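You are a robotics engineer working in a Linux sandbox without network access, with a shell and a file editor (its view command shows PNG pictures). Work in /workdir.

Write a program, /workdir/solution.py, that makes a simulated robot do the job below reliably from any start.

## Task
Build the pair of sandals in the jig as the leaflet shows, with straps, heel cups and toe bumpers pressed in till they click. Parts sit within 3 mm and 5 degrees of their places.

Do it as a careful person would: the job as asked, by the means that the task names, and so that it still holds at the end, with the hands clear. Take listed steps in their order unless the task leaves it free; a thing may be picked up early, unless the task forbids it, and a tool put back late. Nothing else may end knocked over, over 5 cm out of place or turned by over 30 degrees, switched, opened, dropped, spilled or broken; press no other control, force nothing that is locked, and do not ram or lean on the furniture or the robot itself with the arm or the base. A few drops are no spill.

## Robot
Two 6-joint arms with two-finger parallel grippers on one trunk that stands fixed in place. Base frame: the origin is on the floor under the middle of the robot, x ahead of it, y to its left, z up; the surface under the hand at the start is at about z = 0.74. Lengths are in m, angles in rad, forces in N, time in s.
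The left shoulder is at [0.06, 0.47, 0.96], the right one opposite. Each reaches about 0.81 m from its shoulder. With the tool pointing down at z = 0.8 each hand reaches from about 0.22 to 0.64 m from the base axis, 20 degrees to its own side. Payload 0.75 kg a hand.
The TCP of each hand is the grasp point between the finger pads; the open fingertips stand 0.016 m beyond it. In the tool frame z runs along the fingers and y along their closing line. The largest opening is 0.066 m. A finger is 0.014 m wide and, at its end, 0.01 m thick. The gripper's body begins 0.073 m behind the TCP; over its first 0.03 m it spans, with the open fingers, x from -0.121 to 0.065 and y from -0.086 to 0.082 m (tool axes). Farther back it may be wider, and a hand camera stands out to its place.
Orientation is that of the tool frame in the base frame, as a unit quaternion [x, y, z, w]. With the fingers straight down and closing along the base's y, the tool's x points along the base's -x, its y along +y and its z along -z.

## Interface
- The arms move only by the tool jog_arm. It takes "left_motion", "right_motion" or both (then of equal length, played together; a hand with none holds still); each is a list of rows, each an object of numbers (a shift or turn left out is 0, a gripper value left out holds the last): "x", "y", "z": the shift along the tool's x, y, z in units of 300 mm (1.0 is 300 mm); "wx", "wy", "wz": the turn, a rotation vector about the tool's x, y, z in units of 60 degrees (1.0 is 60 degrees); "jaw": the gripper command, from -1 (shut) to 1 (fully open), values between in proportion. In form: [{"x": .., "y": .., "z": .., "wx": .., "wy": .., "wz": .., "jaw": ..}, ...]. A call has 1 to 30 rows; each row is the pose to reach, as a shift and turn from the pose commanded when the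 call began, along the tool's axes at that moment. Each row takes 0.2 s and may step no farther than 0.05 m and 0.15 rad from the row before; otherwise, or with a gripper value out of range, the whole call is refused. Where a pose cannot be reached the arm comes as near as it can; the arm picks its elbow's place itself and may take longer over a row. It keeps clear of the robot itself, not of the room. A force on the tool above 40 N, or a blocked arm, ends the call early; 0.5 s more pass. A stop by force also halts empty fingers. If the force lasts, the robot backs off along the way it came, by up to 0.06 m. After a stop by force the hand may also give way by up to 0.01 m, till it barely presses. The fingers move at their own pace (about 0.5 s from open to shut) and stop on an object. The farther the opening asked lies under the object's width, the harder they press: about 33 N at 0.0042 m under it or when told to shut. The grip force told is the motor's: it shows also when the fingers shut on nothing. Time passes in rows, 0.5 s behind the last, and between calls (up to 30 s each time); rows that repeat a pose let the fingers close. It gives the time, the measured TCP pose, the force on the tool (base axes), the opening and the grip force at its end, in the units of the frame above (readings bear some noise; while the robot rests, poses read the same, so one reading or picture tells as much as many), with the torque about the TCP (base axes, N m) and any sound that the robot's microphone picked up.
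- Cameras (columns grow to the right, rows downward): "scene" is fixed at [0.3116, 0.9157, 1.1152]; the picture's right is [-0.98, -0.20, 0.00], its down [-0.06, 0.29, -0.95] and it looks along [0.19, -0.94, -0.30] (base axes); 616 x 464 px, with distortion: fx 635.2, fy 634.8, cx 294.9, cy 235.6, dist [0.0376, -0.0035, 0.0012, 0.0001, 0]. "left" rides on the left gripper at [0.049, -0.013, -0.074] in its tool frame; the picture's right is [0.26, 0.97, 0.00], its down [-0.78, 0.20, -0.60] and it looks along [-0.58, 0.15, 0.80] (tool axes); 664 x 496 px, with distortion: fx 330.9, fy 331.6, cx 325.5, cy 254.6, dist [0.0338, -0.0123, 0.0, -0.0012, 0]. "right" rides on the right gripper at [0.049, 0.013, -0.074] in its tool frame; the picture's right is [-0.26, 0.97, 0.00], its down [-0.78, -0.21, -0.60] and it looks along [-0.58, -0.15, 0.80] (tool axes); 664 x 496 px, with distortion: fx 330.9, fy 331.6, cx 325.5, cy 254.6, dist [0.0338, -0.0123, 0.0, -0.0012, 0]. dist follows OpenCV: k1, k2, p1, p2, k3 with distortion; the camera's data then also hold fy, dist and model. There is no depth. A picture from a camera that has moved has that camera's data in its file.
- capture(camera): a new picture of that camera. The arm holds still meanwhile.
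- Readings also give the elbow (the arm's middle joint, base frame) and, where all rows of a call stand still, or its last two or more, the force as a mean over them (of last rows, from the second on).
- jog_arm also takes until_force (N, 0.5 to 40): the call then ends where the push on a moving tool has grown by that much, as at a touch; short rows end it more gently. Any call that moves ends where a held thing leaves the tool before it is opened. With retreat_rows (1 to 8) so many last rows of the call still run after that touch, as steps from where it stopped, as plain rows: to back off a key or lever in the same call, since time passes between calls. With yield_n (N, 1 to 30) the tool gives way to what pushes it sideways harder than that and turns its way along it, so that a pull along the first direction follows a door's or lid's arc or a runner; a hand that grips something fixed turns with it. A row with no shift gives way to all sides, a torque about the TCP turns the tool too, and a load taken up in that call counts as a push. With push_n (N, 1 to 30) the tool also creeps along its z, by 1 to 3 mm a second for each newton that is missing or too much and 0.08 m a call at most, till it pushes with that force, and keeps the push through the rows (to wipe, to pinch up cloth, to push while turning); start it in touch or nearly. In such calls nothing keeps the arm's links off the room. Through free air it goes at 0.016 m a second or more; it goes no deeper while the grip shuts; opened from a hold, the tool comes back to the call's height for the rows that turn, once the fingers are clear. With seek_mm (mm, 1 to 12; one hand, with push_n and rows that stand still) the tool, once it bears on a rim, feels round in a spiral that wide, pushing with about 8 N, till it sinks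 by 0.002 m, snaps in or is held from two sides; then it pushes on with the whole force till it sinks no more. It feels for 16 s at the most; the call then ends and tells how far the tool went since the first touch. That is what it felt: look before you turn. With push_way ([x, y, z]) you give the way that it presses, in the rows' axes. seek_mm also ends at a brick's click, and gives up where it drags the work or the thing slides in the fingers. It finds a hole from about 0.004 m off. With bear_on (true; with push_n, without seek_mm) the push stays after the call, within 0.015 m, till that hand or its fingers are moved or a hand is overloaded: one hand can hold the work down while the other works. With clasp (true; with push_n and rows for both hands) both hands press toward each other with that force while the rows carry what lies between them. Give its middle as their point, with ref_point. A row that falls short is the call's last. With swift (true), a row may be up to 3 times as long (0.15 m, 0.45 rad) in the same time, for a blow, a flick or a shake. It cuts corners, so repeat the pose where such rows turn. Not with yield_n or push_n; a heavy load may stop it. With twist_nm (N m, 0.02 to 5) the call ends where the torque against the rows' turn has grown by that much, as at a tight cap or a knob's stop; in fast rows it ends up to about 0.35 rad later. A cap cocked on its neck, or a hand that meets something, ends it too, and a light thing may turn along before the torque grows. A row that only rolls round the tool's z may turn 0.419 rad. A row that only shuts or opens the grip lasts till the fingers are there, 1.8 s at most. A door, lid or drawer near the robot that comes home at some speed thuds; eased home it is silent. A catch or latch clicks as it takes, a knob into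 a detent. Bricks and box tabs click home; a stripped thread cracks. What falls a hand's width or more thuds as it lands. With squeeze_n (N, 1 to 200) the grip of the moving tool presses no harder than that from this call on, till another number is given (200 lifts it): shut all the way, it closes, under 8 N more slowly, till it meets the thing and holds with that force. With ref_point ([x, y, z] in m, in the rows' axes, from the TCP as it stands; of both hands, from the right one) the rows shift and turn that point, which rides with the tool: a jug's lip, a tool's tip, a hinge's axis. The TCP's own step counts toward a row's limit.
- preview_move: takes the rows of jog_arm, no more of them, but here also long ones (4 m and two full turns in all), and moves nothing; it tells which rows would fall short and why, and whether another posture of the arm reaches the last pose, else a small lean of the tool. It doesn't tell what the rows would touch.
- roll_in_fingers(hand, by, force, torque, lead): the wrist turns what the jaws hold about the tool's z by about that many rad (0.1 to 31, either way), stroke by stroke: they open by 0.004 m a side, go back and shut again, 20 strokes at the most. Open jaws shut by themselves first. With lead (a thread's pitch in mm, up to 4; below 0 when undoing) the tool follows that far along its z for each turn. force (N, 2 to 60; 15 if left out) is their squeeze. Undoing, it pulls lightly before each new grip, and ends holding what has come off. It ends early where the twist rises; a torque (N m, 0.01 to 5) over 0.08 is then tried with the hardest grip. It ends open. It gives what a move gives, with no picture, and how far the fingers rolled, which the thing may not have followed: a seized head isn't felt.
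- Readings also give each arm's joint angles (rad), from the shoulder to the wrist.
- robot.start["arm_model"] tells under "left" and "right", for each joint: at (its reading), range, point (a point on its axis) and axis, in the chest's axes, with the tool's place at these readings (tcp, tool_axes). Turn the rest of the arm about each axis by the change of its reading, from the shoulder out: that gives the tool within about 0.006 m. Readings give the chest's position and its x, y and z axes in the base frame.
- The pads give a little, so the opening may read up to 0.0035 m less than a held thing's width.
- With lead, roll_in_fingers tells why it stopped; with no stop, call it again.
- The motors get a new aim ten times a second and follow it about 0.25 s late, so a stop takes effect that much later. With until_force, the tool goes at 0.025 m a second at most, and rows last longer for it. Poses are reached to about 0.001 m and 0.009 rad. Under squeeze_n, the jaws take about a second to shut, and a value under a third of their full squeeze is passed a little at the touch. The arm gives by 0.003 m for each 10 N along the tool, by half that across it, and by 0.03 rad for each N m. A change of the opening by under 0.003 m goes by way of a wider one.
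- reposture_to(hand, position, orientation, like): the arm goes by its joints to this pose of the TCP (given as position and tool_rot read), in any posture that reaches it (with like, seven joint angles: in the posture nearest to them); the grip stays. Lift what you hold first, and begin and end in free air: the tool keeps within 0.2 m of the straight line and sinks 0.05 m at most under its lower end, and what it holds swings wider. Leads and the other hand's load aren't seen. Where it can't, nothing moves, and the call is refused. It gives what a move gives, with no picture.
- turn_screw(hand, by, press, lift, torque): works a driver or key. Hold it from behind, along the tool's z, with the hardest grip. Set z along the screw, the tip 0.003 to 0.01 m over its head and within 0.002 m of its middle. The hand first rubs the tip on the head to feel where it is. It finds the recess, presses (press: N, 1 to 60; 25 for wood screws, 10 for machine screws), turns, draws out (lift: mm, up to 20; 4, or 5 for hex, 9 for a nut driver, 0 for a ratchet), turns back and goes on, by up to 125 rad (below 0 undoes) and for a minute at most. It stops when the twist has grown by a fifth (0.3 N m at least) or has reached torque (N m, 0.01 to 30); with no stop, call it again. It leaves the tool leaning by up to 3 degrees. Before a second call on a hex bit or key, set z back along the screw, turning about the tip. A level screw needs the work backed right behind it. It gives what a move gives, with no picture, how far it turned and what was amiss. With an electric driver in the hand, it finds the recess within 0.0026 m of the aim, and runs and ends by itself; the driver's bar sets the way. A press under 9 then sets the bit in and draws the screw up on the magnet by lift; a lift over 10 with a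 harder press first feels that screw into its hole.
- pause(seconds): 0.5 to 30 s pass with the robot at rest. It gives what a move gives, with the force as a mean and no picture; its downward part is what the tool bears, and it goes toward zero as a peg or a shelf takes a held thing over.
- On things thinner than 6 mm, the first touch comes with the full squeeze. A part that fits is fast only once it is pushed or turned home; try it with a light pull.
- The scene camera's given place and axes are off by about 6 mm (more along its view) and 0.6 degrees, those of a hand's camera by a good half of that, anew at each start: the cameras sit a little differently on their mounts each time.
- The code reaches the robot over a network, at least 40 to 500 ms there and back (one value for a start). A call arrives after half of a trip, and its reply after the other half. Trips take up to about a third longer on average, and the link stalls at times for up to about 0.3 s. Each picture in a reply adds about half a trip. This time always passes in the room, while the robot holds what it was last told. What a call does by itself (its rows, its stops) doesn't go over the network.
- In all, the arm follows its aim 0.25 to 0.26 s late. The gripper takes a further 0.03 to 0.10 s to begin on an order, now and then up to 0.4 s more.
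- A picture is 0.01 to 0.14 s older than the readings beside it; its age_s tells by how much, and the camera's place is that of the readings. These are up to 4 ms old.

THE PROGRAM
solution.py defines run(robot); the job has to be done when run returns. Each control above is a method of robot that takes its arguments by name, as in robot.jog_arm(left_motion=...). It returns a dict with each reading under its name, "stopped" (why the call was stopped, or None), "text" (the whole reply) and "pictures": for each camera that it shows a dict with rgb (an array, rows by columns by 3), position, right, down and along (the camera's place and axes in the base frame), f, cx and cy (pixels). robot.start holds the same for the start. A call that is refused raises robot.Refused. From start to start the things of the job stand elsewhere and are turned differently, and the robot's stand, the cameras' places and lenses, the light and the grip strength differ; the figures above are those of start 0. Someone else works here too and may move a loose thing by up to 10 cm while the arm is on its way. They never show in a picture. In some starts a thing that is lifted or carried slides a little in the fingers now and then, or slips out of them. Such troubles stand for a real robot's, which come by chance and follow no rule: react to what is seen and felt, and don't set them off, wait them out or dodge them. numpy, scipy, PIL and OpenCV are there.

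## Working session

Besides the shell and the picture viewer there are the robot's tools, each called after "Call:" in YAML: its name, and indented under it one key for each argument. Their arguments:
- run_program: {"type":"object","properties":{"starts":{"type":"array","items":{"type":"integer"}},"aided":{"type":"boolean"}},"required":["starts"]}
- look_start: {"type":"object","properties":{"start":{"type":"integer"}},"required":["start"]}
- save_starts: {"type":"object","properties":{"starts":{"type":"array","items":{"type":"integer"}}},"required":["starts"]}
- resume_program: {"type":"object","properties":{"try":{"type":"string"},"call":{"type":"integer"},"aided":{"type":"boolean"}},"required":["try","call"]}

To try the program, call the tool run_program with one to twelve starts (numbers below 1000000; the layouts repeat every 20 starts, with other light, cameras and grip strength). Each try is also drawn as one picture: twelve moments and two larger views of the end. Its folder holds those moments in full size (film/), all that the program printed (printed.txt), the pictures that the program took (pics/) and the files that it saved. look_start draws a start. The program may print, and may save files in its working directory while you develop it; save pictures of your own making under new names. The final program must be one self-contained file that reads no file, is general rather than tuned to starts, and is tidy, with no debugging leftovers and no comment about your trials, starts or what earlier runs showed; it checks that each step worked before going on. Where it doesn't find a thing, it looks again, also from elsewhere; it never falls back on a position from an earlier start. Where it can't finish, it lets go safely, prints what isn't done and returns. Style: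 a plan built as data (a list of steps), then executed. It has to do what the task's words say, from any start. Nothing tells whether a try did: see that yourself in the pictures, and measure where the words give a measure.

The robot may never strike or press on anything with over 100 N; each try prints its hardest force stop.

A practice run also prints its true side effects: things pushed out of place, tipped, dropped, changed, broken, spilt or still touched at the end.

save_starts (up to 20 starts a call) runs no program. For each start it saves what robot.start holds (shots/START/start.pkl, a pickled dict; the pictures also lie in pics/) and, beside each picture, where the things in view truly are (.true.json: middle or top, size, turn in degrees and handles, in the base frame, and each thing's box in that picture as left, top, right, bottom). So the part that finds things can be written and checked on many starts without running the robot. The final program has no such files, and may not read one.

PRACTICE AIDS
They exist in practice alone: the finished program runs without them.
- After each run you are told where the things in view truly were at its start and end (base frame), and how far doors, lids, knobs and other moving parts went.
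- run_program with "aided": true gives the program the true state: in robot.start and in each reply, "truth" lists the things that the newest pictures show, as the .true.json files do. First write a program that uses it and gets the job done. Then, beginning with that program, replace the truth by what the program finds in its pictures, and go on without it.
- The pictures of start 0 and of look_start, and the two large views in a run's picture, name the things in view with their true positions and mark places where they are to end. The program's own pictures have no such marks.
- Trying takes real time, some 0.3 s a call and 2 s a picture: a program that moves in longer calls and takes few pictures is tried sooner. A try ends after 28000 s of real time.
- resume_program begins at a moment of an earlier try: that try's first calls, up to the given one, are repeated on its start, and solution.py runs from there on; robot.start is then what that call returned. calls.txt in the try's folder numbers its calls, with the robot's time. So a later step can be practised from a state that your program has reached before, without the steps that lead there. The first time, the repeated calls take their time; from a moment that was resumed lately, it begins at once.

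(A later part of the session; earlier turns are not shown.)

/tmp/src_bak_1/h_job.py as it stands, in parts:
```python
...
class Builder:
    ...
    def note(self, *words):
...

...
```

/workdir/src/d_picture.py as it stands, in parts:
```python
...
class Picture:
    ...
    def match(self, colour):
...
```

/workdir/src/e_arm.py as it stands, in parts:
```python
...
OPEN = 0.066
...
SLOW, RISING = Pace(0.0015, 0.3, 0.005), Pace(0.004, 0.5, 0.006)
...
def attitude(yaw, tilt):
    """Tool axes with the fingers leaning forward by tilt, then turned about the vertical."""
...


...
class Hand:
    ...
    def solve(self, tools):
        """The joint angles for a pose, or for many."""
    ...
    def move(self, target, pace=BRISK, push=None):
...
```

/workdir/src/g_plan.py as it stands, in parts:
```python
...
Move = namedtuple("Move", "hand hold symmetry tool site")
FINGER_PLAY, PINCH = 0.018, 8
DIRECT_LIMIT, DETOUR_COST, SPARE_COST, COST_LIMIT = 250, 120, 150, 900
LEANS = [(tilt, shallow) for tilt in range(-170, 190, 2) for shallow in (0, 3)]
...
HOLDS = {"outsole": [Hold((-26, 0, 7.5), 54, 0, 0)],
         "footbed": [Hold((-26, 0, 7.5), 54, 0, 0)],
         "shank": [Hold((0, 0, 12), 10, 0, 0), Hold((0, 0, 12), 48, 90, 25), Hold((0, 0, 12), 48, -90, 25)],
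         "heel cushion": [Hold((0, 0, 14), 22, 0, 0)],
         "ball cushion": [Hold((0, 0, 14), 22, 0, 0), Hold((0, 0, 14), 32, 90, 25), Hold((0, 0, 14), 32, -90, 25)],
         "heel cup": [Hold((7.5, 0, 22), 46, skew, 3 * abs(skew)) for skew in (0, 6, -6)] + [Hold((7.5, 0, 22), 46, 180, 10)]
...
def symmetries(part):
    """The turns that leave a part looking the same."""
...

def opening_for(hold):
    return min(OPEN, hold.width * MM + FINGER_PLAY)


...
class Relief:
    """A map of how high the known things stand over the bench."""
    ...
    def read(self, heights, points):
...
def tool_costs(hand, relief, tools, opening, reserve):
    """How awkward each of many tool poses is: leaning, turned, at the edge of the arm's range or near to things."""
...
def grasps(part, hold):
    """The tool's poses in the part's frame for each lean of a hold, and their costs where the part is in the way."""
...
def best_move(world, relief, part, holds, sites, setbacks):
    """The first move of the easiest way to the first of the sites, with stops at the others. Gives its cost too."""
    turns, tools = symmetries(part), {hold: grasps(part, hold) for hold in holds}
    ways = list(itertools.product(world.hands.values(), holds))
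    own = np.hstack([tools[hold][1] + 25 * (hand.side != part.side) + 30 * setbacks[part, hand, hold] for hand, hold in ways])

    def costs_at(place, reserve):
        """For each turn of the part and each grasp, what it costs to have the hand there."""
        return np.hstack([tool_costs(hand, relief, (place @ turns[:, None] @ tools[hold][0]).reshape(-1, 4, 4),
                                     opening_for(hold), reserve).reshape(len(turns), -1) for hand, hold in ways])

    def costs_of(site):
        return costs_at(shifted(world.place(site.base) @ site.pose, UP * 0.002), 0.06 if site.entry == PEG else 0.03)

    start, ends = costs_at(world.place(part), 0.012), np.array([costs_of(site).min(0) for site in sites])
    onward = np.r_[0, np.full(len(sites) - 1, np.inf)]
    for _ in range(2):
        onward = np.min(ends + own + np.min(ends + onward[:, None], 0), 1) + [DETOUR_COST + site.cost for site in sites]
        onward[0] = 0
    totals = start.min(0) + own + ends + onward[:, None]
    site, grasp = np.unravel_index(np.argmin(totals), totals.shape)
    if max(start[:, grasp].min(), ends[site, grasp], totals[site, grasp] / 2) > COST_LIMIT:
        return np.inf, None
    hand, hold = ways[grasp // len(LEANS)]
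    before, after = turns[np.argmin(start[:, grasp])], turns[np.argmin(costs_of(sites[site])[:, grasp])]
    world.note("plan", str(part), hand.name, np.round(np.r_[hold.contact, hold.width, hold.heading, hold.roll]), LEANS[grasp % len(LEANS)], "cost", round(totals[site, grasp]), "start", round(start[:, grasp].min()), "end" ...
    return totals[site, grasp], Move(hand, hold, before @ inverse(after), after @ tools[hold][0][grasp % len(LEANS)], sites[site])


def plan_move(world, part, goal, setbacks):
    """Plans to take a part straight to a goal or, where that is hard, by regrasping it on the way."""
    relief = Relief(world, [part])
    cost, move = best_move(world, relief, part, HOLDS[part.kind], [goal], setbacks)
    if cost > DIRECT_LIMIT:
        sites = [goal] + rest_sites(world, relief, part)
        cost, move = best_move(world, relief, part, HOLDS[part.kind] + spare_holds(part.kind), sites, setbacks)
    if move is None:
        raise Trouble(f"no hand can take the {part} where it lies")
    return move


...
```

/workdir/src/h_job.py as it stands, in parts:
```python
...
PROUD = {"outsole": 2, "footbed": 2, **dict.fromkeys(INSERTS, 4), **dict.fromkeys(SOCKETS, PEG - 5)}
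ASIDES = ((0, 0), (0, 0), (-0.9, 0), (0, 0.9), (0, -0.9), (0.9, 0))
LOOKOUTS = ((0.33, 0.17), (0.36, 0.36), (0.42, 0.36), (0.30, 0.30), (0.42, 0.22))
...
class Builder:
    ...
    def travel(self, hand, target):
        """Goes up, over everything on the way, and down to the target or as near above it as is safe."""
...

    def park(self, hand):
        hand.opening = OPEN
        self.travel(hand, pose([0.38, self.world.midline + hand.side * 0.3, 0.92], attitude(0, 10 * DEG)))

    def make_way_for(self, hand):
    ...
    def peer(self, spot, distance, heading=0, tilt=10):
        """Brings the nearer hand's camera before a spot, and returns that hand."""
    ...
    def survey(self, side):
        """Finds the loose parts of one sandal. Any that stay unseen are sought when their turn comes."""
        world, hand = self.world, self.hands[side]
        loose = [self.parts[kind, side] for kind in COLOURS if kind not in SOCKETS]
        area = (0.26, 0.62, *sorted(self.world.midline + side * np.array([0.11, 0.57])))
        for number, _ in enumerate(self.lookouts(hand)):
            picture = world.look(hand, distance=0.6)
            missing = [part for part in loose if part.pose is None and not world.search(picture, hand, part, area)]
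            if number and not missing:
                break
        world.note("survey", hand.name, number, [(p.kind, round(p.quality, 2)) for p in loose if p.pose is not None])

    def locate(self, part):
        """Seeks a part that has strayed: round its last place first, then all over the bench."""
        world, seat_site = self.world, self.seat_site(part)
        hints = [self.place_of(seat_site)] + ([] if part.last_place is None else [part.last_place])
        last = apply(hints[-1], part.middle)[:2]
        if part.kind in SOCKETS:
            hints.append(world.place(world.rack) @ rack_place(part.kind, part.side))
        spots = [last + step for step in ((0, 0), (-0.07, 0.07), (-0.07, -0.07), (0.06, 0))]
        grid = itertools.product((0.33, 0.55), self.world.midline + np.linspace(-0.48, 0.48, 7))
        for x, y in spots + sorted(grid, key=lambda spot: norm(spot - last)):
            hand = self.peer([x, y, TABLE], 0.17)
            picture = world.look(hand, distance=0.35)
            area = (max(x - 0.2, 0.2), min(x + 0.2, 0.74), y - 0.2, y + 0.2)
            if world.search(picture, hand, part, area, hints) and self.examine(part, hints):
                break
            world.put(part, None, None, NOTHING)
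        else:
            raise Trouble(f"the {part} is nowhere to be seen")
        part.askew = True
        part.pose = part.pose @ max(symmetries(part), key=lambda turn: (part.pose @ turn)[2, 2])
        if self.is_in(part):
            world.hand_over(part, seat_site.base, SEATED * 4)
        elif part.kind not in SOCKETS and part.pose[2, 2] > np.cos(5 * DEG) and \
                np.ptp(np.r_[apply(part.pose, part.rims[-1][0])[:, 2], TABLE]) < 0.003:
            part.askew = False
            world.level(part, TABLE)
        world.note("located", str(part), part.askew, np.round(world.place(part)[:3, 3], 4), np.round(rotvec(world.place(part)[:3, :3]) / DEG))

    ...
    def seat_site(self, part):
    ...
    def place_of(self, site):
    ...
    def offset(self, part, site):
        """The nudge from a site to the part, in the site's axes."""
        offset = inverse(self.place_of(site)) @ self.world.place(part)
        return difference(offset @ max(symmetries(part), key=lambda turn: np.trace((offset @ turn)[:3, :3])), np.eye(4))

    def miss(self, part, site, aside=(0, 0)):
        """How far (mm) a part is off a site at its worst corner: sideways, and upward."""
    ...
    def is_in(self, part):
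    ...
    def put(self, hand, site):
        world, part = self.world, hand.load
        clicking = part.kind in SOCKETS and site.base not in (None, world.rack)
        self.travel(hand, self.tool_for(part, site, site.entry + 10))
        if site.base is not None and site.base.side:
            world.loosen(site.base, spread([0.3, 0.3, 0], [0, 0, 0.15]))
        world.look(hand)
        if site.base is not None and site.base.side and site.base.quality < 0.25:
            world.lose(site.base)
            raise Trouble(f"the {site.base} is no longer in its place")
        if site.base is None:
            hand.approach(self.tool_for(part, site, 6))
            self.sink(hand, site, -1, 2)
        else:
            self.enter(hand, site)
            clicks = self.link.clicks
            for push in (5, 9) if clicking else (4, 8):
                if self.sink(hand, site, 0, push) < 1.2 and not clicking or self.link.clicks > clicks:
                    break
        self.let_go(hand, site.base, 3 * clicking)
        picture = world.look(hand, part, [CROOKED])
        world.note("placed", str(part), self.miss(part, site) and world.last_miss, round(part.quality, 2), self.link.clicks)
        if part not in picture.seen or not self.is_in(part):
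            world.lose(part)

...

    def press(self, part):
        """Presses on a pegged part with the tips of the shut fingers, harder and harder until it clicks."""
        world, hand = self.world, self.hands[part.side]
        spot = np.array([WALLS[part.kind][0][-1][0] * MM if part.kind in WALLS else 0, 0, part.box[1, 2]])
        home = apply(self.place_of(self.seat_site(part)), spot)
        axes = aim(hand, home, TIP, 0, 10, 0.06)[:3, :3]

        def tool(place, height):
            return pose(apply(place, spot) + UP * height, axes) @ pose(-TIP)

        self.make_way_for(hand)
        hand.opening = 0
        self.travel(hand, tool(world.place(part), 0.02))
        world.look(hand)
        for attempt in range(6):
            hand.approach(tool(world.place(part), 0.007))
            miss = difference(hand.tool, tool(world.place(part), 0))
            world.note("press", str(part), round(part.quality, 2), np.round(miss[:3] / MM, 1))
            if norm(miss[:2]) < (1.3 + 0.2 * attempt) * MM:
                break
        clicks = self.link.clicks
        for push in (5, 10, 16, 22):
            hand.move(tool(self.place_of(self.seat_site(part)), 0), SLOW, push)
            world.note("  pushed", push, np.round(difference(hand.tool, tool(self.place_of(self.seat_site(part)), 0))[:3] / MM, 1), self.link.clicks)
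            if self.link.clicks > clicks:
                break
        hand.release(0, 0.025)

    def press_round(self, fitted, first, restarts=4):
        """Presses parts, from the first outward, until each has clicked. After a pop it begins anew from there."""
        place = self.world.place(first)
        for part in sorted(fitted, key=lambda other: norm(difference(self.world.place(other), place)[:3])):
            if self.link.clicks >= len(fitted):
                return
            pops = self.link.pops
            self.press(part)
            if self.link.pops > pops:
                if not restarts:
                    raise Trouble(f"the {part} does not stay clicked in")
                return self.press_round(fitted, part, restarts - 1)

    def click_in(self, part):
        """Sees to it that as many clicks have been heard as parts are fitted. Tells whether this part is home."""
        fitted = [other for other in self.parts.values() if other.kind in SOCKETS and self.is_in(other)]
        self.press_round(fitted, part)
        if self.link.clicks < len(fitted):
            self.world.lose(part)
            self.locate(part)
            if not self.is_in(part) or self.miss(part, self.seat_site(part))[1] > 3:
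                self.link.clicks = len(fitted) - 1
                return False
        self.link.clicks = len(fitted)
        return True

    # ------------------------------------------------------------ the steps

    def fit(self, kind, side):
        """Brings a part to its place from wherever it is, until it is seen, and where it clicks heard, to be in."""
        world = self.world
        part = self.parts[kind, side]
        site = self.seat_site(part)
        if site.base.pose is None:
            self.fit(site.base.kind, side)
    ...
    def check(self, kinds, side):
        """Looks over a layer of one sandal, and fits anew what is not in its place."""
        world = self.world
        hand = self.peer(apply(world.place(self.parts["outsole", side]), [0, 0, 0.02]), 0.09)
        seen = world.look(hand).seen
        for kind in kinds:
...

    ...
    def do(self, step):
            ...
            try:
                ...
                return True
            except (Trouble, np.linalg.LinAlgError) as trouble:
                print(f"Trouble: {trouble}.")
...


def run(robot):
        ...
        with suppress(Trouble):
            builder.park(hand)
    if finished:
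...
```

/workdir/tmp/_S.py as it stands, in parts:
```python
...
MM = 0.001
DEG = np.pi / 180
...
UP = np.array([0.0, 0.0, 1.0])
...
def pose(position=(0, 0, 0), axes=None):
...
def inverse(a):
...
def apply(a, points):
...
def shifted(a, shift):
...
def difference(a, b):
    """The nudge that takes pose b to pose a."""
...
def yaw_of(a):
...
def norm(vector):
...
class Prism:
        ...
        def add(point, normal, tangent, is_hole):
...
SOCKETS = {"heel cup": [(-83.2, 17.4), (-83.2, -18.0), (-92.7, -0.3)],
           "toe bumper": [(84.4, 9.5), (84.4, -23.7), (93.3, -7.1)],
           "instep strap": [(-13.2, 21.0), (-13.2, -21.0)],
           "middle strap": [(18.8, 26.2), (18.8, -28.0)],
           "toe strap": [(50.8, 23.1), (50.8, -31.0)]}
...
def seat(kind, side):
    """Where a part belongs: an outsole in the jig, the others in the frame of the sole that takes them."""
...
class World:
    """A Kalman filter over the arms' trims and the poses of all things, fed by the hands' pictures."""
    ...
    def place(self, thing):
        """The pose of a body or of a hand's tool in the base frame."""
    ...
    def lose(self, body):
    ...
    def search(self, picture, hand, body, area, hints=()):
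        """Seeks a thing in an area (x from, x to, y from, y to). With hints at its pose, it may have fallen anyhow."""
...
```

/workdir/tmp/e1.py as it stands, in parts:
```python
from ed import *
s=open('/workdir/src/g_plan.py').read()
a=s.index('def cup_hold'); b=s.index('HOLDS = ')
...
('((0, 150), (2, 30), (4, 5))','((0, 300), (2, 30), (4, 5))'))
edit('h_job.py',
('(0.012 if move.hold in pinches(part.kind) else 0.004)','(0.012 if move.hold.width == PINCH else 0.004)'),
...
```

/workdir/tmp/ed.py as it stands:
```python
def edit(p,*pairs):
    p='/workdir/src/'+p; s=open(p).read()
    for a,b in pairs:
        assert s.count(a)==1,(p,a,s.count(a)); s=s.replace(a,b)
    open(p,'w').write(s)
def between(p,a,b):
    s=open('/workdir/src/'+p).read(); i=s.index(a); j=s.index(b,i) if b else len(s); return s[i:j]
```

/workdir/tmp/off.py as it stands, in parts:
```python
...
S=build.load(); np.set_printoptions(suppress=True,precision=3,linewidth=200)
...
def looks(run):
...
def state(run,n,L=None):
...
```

View /workdir/tmp/m1.png

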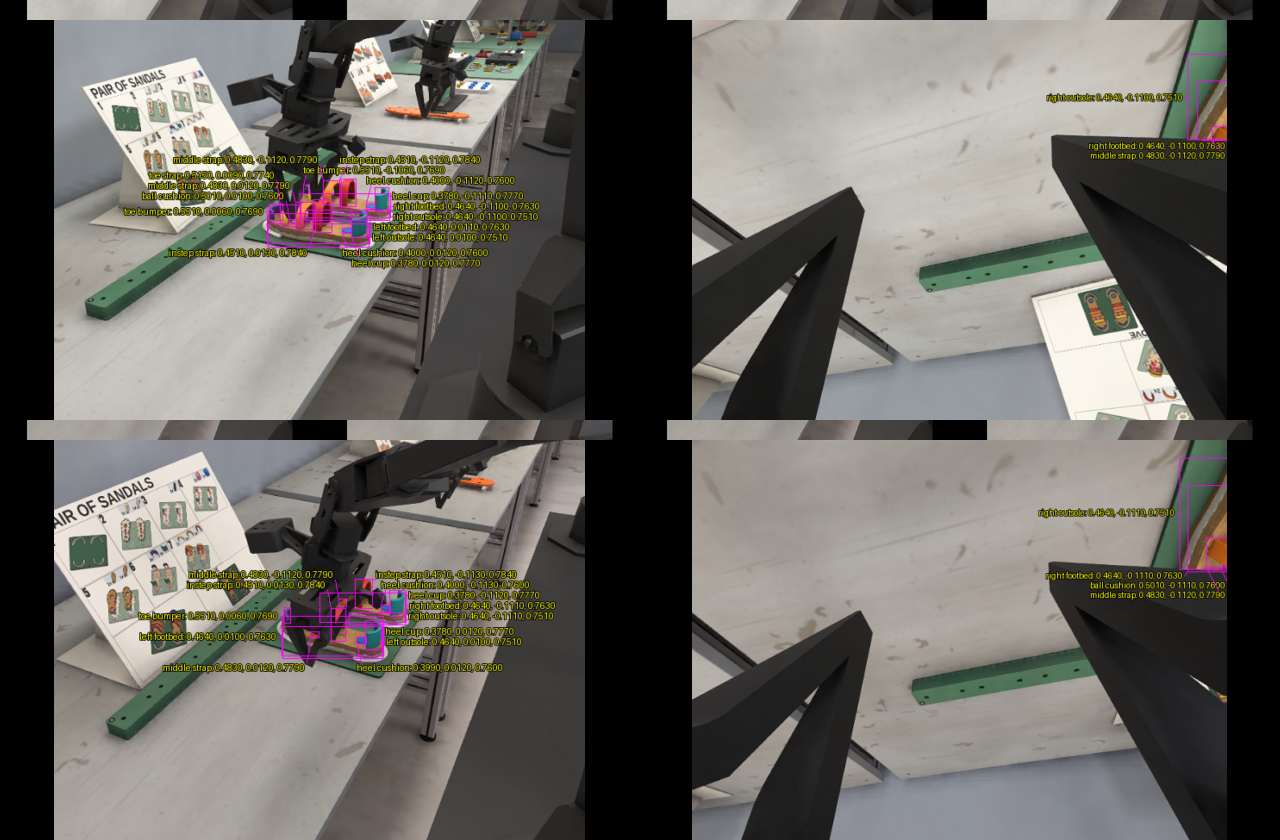

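```bash
cd /workdir/tmp && cp -r ../src src_028 && python - <<'E'
from ed import edit
s=open('../src/h_job.py').read()
old=s[s.index('    def press_round('):s.index('    # ------------------------------------------------------------ the steps')]
edit('h_job.py',(old,'''    def click_in(self, part):
        """Presses this part, then the others, until as many clicks have been heard as parts are fitted."""
        world, link = self.world, self.link
        fitted = [other for other in self.parts.values() if other.kind in SOCKETS and self.is_in(other)]
        fitted.sort(key=lambda other: norm(difference(world.place(other), world.place(part))[:3]))
        for enough, other in itertools.product(PRESS_ROUNDS, fitted):
            for _ in range(3):
                if link.clicks >= len(fitted):
                    link.clicks = len(fitted)
                    return True
                pops = link.pops
                self.press(other, enough)
                if link.pops == pops:
                    break
        world.lose(part)
        self.locate(part)
        home = self.is_in(part) and self.miss(part, self.seat_site(part))[1] < 3
        link.clicks = len(fitted) - (not home)
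        return home

'''),
('''    def press(self, part):
        """Presses on a pegged part with the tips of the shut fingers, harder and harder until it clicks."""
''','''    def press(self, part, enough):
        """Presses on a pegged part with the shut fingertips until it clicks, or is down and has borne enough (N)."""
'''),
('''        clicks = self.link.clicks
        for push in (5, 10, 16, 22):
            hand.move(tool(self.place_of(self.seat_site(part)), 0), SLOW, push)
            world.note("  pushed", push, np.round(difference(hand.tool, tool(self.place_of(self.seat_site(part)), 0))[:3] / MM, 1), self.link.clicks)
            if self.link.clicks > clicks:
                break
''','''        clicks, down = self.link.clicks, tool(self.place_of(self.seat_site(part)), 0)
        for push in (5, 9, 15, 22):
            hand.move(down, SLOW, push)
            world.note("  pushed", push, np.round(difference(hand.tool, down)[:3] / MM, 1), self.link.clicks)
            if self.link.clicks > clicks or push >= enough and hand.tool[2, 3] < down[2, 3] + 0.002:
                break
'''),
('''ASIDES = (''','''PRESS_ROUNDS = (9, 15, 9)
ASIDES = ('''),
('''        part.pose = part.pose @ max(symmetries(part), key=lambda turn: (part.pose @ turn)[2, 2])
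''','''        part.pose = nearest_alike(part, part.pose, before)
'''),
('''        last = apply(hints[-1], part.middle)[:2]
''','''        before, last = hints[-1], apply(hints[-1], part.middle)[:2]
'''),
('''            if number and not missing:
                break
''','''            if number and not missing:
                break
        for part in loose:
            if part.pose is not None:
                part.pose = nearest_alike(part, part.pose, world.jig.pose)
'''),
('''        offset = inverse(self.place_of(site)) @ self.world.place(part)
        return difference(offset @ max(symmetries(part), key=lambda turn: np.trace((offset @ turn)[:3, :3])), np.eye(4))
''','''        offset = inverse(self.place_of(site)) @ self.world.place(part)
        return difference(nearest_alike(part, offset, np.eye(4)), np.eye(4))
'''),
('''    def park(self, hand):
        hand.opening = OPEN
        self.travel(hand, pose([0.38, self.world.midline + hand.side * 0.3, 0.92], attitude(0, 10 * DEG)))
''','''    def park(self, hand, height=0.92):
        hand.opening = OPEN
        self.travel(hand, pose([0.38, self.world.midline + hand.side * 0.3, height], attitude(0, 10 * DEG)))
'''),
('builder.park(hand)','builder.park(hand, 1.02)'))
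s=open('../src/g_plan.py').read()
old=s[s.index('    start, ends = costs_at(world.place(part), 0.012)'):s.index('def plan_move')]
edit('g_plan.py',(old,'''    start, exact = costs_at(world.place(part), 0.012), np.array([costs_of(site) for site in sites])
    ends = np.minimum(exact, exact.min(1, keepdims=True) + TURN_ROUND_COST * (part.kind != "heel cushion"))
    onward = np.r_[0, np.full(len(sites) - 1, np.inf)]
    for _ in range(2):
        onward = np.min(ends + own + np.min(ends.T + onward, 2).T, (1, 2)) + [DETOUR_COST + site.cost for site in sites]
        onward[0] = 0
    totals = start + own + ends + onward[:, None, None]
    best = site, turn, grasp = np.unravel_index(np.argmin(totals), totals.shape)
    if max(start[turn, grasp], ends[best], totals[best] / 2) > COST_LIMIT:
        return np.inf, None
    hand, hold = ways[grasp // len(LEANS)]
    before, after = turns[turn], turns[turn if ends[best] == exact[best] else np.argmin(exact[site, :, grasp])]
    world.note("plan", str(part), hand.name, np.round(np.r_[hold.contact, hold.width, hold.heading, hold.roll]), LEANS[grasp % len(LEANS)], "cost", round(totals[best]), "start", round(start[turn, grasp]), "end", round(ends[best]), "site", site, len(sites), "FLIP" * int(ends[best] != exact[best] and part.kind != "heel cushion"))
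    return totals[best], Move(hand, hold, before @ inverse(after), after @ tools[hold][0][grasp % len(LEANS)], sites[site])


'''),
('''def opening_for(hold):''','''def nearest_alike(part, place, reference):
    """Of the poses in which a part looks as it does at a place, the most upright and nearest to a reference."""
    return max(place @ symmetries(part), key=lambda alike: 4 * alike[2, 2] + np.sum(alike[:3, :3] * reference[:3, :3]))


def opening_for(hold):'''),
("DIRECT_LIMIT, DETOUR_COST, SPARE_COST, COST_LIMIT = 250, 120, 150, 900","TURN_ROUND_COST, DETOUR_COST, SPARE_COST, DIRECT_LIMIT, COST_LIMIT = 100, 120, 150, 250, 900"))
E
cat > t32.py <<'E'
from off import *
import glob
rows=[]
S.World.note=lambda s,*a:rows.append('%s%s c%d s%d e%d%s'%(a[2][0],a[4],a[6],a[8],a[10],a[-1]))
seen=set()
for d in sorted(glob.glob('/workdir/runs/02[478]_start*'),reverse=True):
    run=d.split('/')[-1]; lay=int(run[9:])%20
    if lay in seen or run=='027_start25': continue
    seen.add(lay); L=looks(run); log=open(d+'/log.txt').read(); out=[]
    for kind in('shank','ball cushion'):
      for side in(1,-1):
        n=int(re.search(r'\[(\d+)\] == STEP fit %s %d'%(kind,side),log).group(1))
        B,T=state(run,n+3,L); W=B.world; part=W.parts[kind,side]
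        if part.pose is None or part.parent is not None: continue
        part.pose=S.nearest_alike(part,part.pose,W.jig.pose); rows.clear()
        for c in (0,100):
            S.TURN_ROUND_COST=c; S.best_move(W,S.Relief(W,[part]),part,S.HOLDS[part.kind],[B.seat_site(part)],S.Counter())
        if rows[0]!=rows[1]: out.append(str(part)+' '+' -> '.join(rows))
    print(lay,*out,sep=' | ')
E
time python t32.py
```

```text
14
13 | left ball cushion l(-20, 0) c84 s30 e53FLIP -> l(20, 3) c134 s15 e48
12
9
8
7 | left ball cushion l(-20, 0) c83 s30 e53FLIP -> l(-20, 0) c183 s30 e153FLIP
6
4
3
2
1
5
19
18
17
16
15
11
10
0
real	2m13.745s
user	2m13.011s
sys	0m0.672s
```

```bash
cd /workdir/tmp && python - <<'E'
from ed import edit
edit('g_plan.py',("TURN_ROUND_COST, DETOUR_COST, SPARE_COST, DIRECT_LIMIT, COST_LIMIT = 100, 120, 150, 250, 900","DETOUR_COST, SPARE_COST, TURN_ROUND_COST, DIRECT_LIMIT, COST_LIMIT = 120, 150, 200, 250, 900"))
E
cat > t33.py <<'E'
from off import *
import glob,time
for run in ('028_start47','027_start27','028_start53','024_start33'):
    L=looks(run); log=open('/workdir/runs/'+run+'/log.txt').read()
    n=int(re.search(r'\[(\d+)\] == STEP fit ball cushion 1',log).group(1))
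    B,T=state(run,n+3,L); W=B.world; part=W.parts['ball cushion',1]
    part.pose=S.nearest_alike(part,part.pose,W.jig.pose); print(run,np.round(part.pose[:3,3],3),round(S.yaw_of(part.pose)/S.DEG))
    t=time.time(); m=S.plan_move(W,part,B.seat_site(part),S.Counter()); print(round(time.time()-t),m.site.pose[:3,3],round(S.yaw_of(m.site.pose)/S.DEG))
    hand=T['left']; rel=S.Relief(W,[part]); tl=S.grasps(part,S.HOLDS[part.kind][0])[0][[S.LEANS.index((t,0)) for t in range(6,34,2)]]
    print('  start',np.round(S.tool_costs(hand,rel,W.place(part)@tl,0.04,0.012)),np.round(hand.solve(W.place(part)@tl)[:,4],2))
    print('  end  ',np.round(S.tool_costs(hand,rel,S.shifted(B.place_of(B.seat_site(part)),S.UP*.002)@tl,0.04,0.03)))
E
python t33.py
```

```text
028_start47 [0.461 0.352 0.74 ] -20
plan left ball cushion left [ 0  0 14 22  0  0] (22, 0) cost 235 start 228 end 7 site 0 1 
1 [ 0.037 -0.003  0.005] 0
  start [  2.   1.   0.   1.   2.   3.   4.  35. 228. 423.  inf  inf  inf  inf] [0.61 0.56 0.51 0.45 0.4  0.34 0.29 0.23 0.18 0.12 0.07 0.03 0.07 0.13]
  end   [ inf  inf  inf  inf  inf  inf  inf 218.   7.   8.   9.  10.  11.  12.]
027_start27 [0.45  0.344 0.74 ] -20
plan left ball cushion left [ 0  0 14 22  0  0] (20, 3) cost 233 start 15 end 174 site 0 1 
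1 [ 0.037 -0.003  0.005] 0
  start [  2.   1.   0.   1.   2.   3.   4.  35. 230. 426.  inf  inf  inf  inf] [0.6  0.54 0.49 0.44 0.38 0.33 0.27 0.22 0.16 0.1  0.05 0.03 0.08 0.14]
  end   [ inf  inf  inf  inf  inf  inf  inf 208.   7.   8.   9.  10.  11.  12.]
028_start53 [0.4   0.391 0.74 ] -9
plan left ball cushion left [  0   0  14  32 -90   0] (20, 3) cost 134 start 15 end 48 site 0 1 
1 [ 0.037 -0.003  0.005] 0
  start [  2.   1.   0.   1.   2.   3. 190. 375.  inf  inf  inf  inf  inf  inf] [0.47 0.42 0.37 0.31 0.26 0.21 0.15 0.1  0.05 0.05 0.1  0.15 0.22 0.28]
  end   [ inf  inf  inf  inf  inf  inf 197.   6.   7.   8.   9.  10.  11.  12.]
024_start33 [0.404 0.389 0.74 ] -10
plan left ball cushion left [ 0  0 14 22  0  0] (-20, 0) cost 284 start 30 end 253 site 0 1 FLIP
plan left ball cushion left [ 0  0 14 22  0  0] (10, 0) cost 131 start 0 end 0 site 24 49 
18 [0.44  0.174 0.74 ] -30
  start [  2.   1.   0.   1.   2.  15. 204. 390.  inf  inf  inf  inf  inf  inf] [0.48 0.43 0.38 0.32 0.27 0.21 0.16 0.1  0.05 0.04 0.08 0.14 0.2  0.27]
  end   [ inf  inf  inf  inf  inf  inf 187.   6.   7.   8.   9.  10.  11.  12.]
```

```bash
cd /workdir/tmp && python - <<'E'
from ed import edit
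edit('g_plan.py',("= 120, 150, 200, 250, 900","= 120, 150, 200, 160, 900"))
E
python t33.py | grep -v "^  "; cd ..; grep -h "\] plan" runs/02[78]_*/log.txt | sed 's/^\[[0-9]*\] plan //' | python -c "
import sys,re,collections,numpy as np
D=collections.defaultdict(list)
for l in sys.stdin:
    m=re.match(r'(.*) (left|right) \[.*cost (\d+)',l); D[m.group(1)].append(int(m.group(3)))
for k,v in D.items(): print(k,len(v),int(np.median(v)),sorted(v)[-7:])
"; python tmp/sum.py 028 | cut -c1-250
```

```text
028_start47 [0.461 0.352 0.74 ] -20
plan left ball cushion left [ 0  0 14 22  0  0] (22, 0) cost 235 start 228 end 7 site 0 1 
plan left ball cushion left [ 0  0 14 22  0  0] (10, 0) cost 133 start 0 end 0 site 24 49 
20 [0.44  0.165 0.74 ] -30
027_start27 [0.45  0.344 0.74 ] -20
plan left ball cushion left [ 0  0 14 22  0  0] (20, 3) cost 233 start 15 end 174 site 0 1 
plan left ball cushion left [ 0  0 14 22  0  0] (10, 0) cost 133 start 0 end 0 site 24 49 
20 [0.44  0.158 0.74 ] -30
028_start53 [0.4   0.391 0.74 ] -9
plan left ball cushion left [  0   0  14  32 -90   0] (20, 3) cost 134 start 15 end 48 site 0 1 
1 [ 0.037 -0.003  0.005] 0
024_start33 [0.404 0.389 0.74 ] -10
plan left ball cushion left [ 0  0 14 22  0  0] (-20, 0) cost 284 start 30 end 253 site 0 1 FLIP
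plan left ball cushion left [ 0  0 14 22  0  0] (10, 0) cost 131 start 0 end 0 site 24 49 
18 [0.44  0.174 0.74 ] -30
left outsole 25 1 [1, 1, 1, 1, 1, 1, 2]
right outsole 27 1 [1, 1, 1, 2, 2, 2, 81]
right shank 24 1 [2, 2, 3, 3, 4, 4, 5]
left shank 30 2 [9, 11, 36, 55, 109, 122, 150]
left heel cushion 24 0 [0, 0, 0, 0, 0, 0, 71]
left ball cushion 34 15 [114, 203, 205, 241, 417, 420, 420]
right heel cushion 25 0 [0, 0, 0, 0, 1, 1, 30]
right ball cushion 25 1 [5, 5, 5, 5, 6, 31, 43]
right footbed 24 1 [1, 1, 1, 2, 2, 2, 2]
left footbed 26 1 [2, 2, 2, 2, 2, 31, 32]
right heel cup 26 32 [33, 33, 33, 35, 35, 44, 82]
left heel cup 26 123 [129, 129, 129, 138, 144, 152, 168]
right toe bumper 24 9 [11, 11, 11, 11, 11, 11, 30]
left toe bumper 26 33 [35, 35, 35, 44, 45, 48, 48]
left toe strap 25 44 [44, 44, 44, 50, 56, 96, 288]
left middle strap 26 12 [14, 14, 14, 18, 43, 43, 55]
left instep strap 24 15 [15, 15, 15, 17, 17, 19, 113]
right toe strap 26 36 [38, 38, 40, 40, 50, 76, 97]
right middle strap 23 6 [6, 6, 6, 6, 6, 6, 6]
right instep strap 24 1 [1, 1, 1, 1, 3, 3, 111]
028_start25 shR:loc1,T1,INJ1 shL:plan2,loc1 hecuR:plan2,loc2,T1,INJ1 hecuL:r3 tostL:r4,h3,plan3,loc2,T1,INJ1 mistL:pop1,P1 instR:r3
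028_start41 ouR:r4,plan2,loc1 shL:loc1,T1,INJ1 hecuL:r4,plan2,loc1,T1,INJ1 tostL:r3 mistL:plan2,loc1,T1,INJ1 instL:r4 tostR:pop1,P1
028_start42 hecuL:plan2,loc1,T1,INJ1 hecuR:loc1,T1 hecuR:r3 tobuR:pop1,P1 tobuL:r4,h3,B1,plan2,loc1,T1,INJ1 tostL:pop1,P1 instL:pop1,P1 mistR:INJ1 instR:r3,pop1,P1
028_start43 shL:h3 bacuR:plan2,loc1,T1,INJ1 tobuR:r4,plan2,loc1,T1,INJ1 instL:h3 tostR:r3,plan2,loc1,T1,INJ1 mistR:r4 instR:pop8,P19,loc1,T1
028_start44 bacuL:B1 bacuR:plan2,loc1,T1,INJ1 foL:B1 hecuR:plan2,loc1,T1,INJ1 hecuL:r3 mistL:h9,P4,loc1,T1,INJ1 instL:B1,pop1,P1 tostR:r3,pop1,P2
028_start46 hecuR:INJ1 hecuL:r4,plan3,loc2,T2,INJ1 tobuR:r3 mistL:plan2,loc1,T1,INJ1 instL:pop1,P1 mistR:r3
028_start47 bacuL:r3,plan2,loc1,T1,INJ1 hecuR:r6,plan2,loc1,T1,INJ1 tobuR:r3,pop1,P2 mistL:pop1,P1 instL:r5 instR:r5,plan2,loc1,T1,INJ1
028_start48 ouR:plan2,loc1 shL:h3,B1 bacuL:plan2,loc1,T1,INJ1 tobuR:r4 tobuL:r3,plan2,loc1,T1,INJ1 tostR:INJ1
028_start49 shL:plan2,loc1,T1,INJ1 hecuL:INJ1 tobuR:r4,pop1,P1 tobuL:r3 mistL:pop1,P1 instL:r4,P6,plan2,loc1,T1,INJ1 tostR:B1 mistR:pop1,P1 instR:pop1,P1
028_start52 hecuR:r4,plan2,loc1,T1,INJ1 hecuR:INJ1 hecuL:B1 tobuR:r3 tobuL:r3 instL:r3,pop1,P2 tostR:plan2,loc1,T1,INJ1 mistR:pop1,P1 instR:pop1,P7
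028_start53 ouR:B1 shL:plan2,loc1,T1,INJ1 bacuL:h5,B3 foL:h3,B2,plan2,loc1 hecuR:INJ1 tobuR:r3,pop1,P1 tobuL:r3 tostL:pop1,P1 mistL:plan2,loc1,T1,INJ1 instL:pop1,P1 instR:pop1,P1
028_start54 shR:r3,INJ1 shL:h3,B1 foR:plan2 foL:r3,plan2,loc1,T1 tobuR:pop1,P2 tobuL:r3,plan2,loc1,T1,INJ1 mistL:r3,pop1,P2 instL:pop1,P2 tostR:plan2,loc1,T1,INJ1 instR:r3
```

```bash
cd /workdir && p(){ echo "--- $1 $2"; awk -v a="STEP fit $2\$" '$0~/== STEP/{f=($0~a)} f' runs/028_start$1/log.txt | grep -v "reach\b\|draw" | cut -c1-125; }; p 44 "middle strap 1"; p 49 "instep strap 1"; p 53 "footbed 1"
```

```text
--- 44 middle strap 1
[392] == STEP fit middle strap 1
[392] plan left middle strap left [ 0  0 10 60  0  0] (16, 0) cost 12 start 8 end 4 site 0 1
[396] seen 0.77 [-0.2  0.1  0.   0.  -0.  -0. ]
[399] gap 0.0596 0.06
[400] held 0.62 [ 0.1  0.1 -0.1 -0.  -0.2  0.2]
   !! INJECT left middle strap
[416] hover 4 [-12.4  13.7  18.2   0.2   0.5   0.2] 0.73
[422] hover 4 [-12.4  13.4  18.3   0.3   0.3  -0.1] 0.74
[428] hover 4 [-12.7  12.9  18.2   0.5   0.7   0.1] 0.73
[434] hover 4 [-11.5  11.9  18.1   0.2   0.5  -0.1] 0.7
[440] hover 4 [-11.3  12.4  18.    0.1   0.8  -0.1] 0.71
[446] hover 4 [-11.   11.6  18.   -0.2   7.5   0.2] 0.74
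[452] hover 4 [-17.9   3.3  16.4   0.4  37.6   1. ] 0.65
[457] hover 3 [-3.9  1.  20.3  0.2  9.4  0.3] 0.63
[462] hover 3 [-1.6  0.9 20.1  0.1 -0.2  0.1] 0.55
[463] sink 13.03 1.5 [-1.6 -0.2 14.7 -0.1 -0.2 -0. ] 5
   !! [464] stopped in row 7 (left hand): the held thing left the tool; the commanded pose is now the measured one pop, snap 
Trouble: the left middle strap slipped from the fingers.
[470] examine left middle strap 0.81 [-0.6 -0.8  0.5 -0.5  0.   0. ]
[472] examine left middle strap 0.81 [ 0.2  0.7 -0.1 -0.1  0.1 -0.5]
[472] located left middle strap True [ 0.4817 -0.0056  0.7698] [ 0.  0. -0.]
[475] press left middle strap 0.75 [-0.6  1.2  1.8]
[476] press left middle strap 0.75 [-0.7  1.3  6.5]
[477]   pushed 5 [ 0.2  1.1 -0.9] 5
[478]   pushed 10 [-2.2  1.8 -0.4] 5
[479]   pushed 16 [-1.4  1.  -1.8] 5
[480]   pushed 22 [-1.4  0.5 -1.4] 5
[484] press left toe strap 0.74 [0.  0.8 5.8]
[485]   pushed 5 [-0.5  1.2 -1.6] 5
[486]   pushed 10 [ 1.   0.2 -1.2] 5
[487]   pushed 16 [-1.9  0.5 -1.3] 5
[488]   pushed 22 [-0.7 -0.7 -1.7] 5
[492] press left toe bumper 0.89 [-0.8  0.3  5.8]
   !! [493] None snap  [-5.4, 6.7, 6.0] [-1.4, 0.2, -0.4]
[493]   pushed 5 [-0.6 -0.4 -0.4] 6
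--- 49 instep strap 1
[388] == STEP fit instep strap 1
[388] plan left instep strap left [ 0  0 14 48  0  0] (24, 0) cost 15 start 8 end 8 site 0 1
[390] seen 0.83 [ 0.  0.  0. -0. -0. -0.]
[394] gap 0.0477 0.048
[395] held 0.78 [-1.6 -0.2 -4.5 -0.   0.3  0.4]
   !! INJECT left instep strap
   !! [403] stopped in row 10 (left hand): the held thing left the tool; the commanded pose is now the measured one pop  [0.4
Trouble: the left instep strap slipped from the fingers.
[409] examine left instep strap 0.73 [ 0.3  0.1  0.2  0.6  0.1 -0. ]
[413] examine left instep strap 0.75 [-0.1  0.3  0.  -0.2 -0.3 -0. ]
[413] located left instep strap True [0.5227 0.1985 0.7483] [ 119.   17. -119.]
[413] plan left instep strap left [ 0  0 14 48  0  0] (60, 0) cost 113 start 57 end 26 site 0 1
[418] seen 0.79 [-0.2 -0.2  0.1  0.   0.   0.3]
[420] gap 0.0478 0.048
[421] held 0.83 [ 0.8  0.1 -0.3 -0.2 -0.3  0.7]
[432] hover 0 [ 0.9 -0.1 21.5 -0.1 -0.1  0.2] 0.73
[433] sink 13.03 1.5 [-0.4  0.6  9.9 -0.1 -0.1  0.3] 5
   !! [434] None snap  [-4.3, 2.5, 7.7] [-0.1, 0.4, 0.3]
[434] sink 0 5 [ 0.6  0.7 -0.3 -0.  -0.   0.3] 6
[436] placed left instep strap [-0.1  0.1  0.8  0.1  0.8 -0.8] 0.88 6
[439] press left instep strap 0.76 [-1.3 -0.3  3. ]
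[440] press left instep strap 0.76 [-1.8  1.2  4.1]
[441] press left instep strap 0.76 [ 0.4 -0.1  9. ]
[442]   pushed 5 [-0.1  0.9 -1.3] 6
[443]   pushed 10 [ 0.   0.4 -0.3] 6
[444]   pushed 16 [ 0.2  0.4 -0.4] 6
[445]   pushed 22 [-0.7  1.5 -0.7] 6
[449] press left middle strap 0.82 [ 1.4 -0.1  9.7]
[450] press left middle strap 0.82 [-1.1 -1.7  9.2]
[451] press left middle strap 0.82 [-0.6 -1.5  8.1]
   !! [452] None snap  [-3.7, 4.0, 6.4] [0.2, 0.0, -0.3]
[452]   pushed 5 [-0.9 -0.  -1.2] 7
--- 53 footbed 1
[242] == STEP fit footbed 1
[242] plan left footbed left [-26.   0.   8.  54.   0.   0.] (10, 0) cost 1 start 0 end 1 site 0 1
[245] seen 0.03 [ 0. -0. -0.  0. -0. -0.]
[249] examine left footbed 0.97 [-0.2  0.3 -0.  -0.3 -0.  -0. ]
[253] examine left footbed 0.96 [-0.1 -0.6  0.   0.1 -0.1 -0.1]
[253] located left footbed False [0.4393 0.3184 0.74  ] [-0. -0. -6.]
[253] plan left footbed left [-26.   0.   8.  54.   0.   0.] (10, 0) cost 1 start 0 end 1 site 0 1
[255] seen 0.96 [ 0.2 -0.4  0.  -0.  -0.  -0. ]
[258] gap 0.0535 0.054
[259] held 0.94 [ 0.2  0.1 -0.5 -0.1 -0.   0. ]
[266] hover 2 [-0.2  0.5 16.8  0.1  0.1 -0. ] 0.92
[267] sink 8.5 1.5 [-0.3 -0.  11.5  0.3  0.1 -0. ] 0
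[268] sink 8.5 2 [ 0.3 -0.2 11.4  0.4  0.1 -0. ] 0
[269] sink 8.5 2 [ 0.8 -1.  11.7 -0.1 -0.   0. ] 0
[270] blocked [ 0.5 -1.1 10.2 -0.1  5.7  0. ]
[273] hover 1 [-0.6  0.1 15.5  0.1 -0.  -0.1] 0.91
[274] sink 8.5 1.5 [ 1.8 -1.8 13.4 -0.5 -0.3 -0.1] 0
[275] sink 8.5 2 [-1.  -1.1 13.9 -0.6 -0.5 -0.1] 0
[276] sink 8.5 2 [ 1.7 -1.1 12.8 -0.3 -0.3 -0.1] 0
[277] blocked [ 1.3 -1.3 12.8 -0.3  1.9 -0.2]
[281] hover 2 [-1.2  0.3 17.8  0.1  0.5  0.1] 0.91
[282] sink 8.5 1.5 [-1.7 -0.5  6.8 -0.   0.3 -0.1] 0
[283] sink 0 4 [-1.5  0.4 -0.4  0.3  0.3 -0. ] 0
[285] placed left footbed [-0.2 -0.7 -0.1  0.1 -0.1 -0.2] 0.85 0
```

```bash
cd /workdir/tmp && python - <<'E'
from ed import edit
edit('h_job.py',('''        hand = self.peer(apply(world.place(self.parts["outsole", side]), [0, 0, 0.02]), 0.09)
''','''        hand = self.peer(apply(world.jig.pose @ seat("outsole", side), UP * 0.02), 0.09)
'''),("except (Trouble, np.linalg.LinAlgError) as trouble:","except (Trouble, ValueError, cv2.error) as trouble:"))
E
cd .. && rm -f runs/027_*/rec.pkl && python mk.py
```

```text
1985 lines
```

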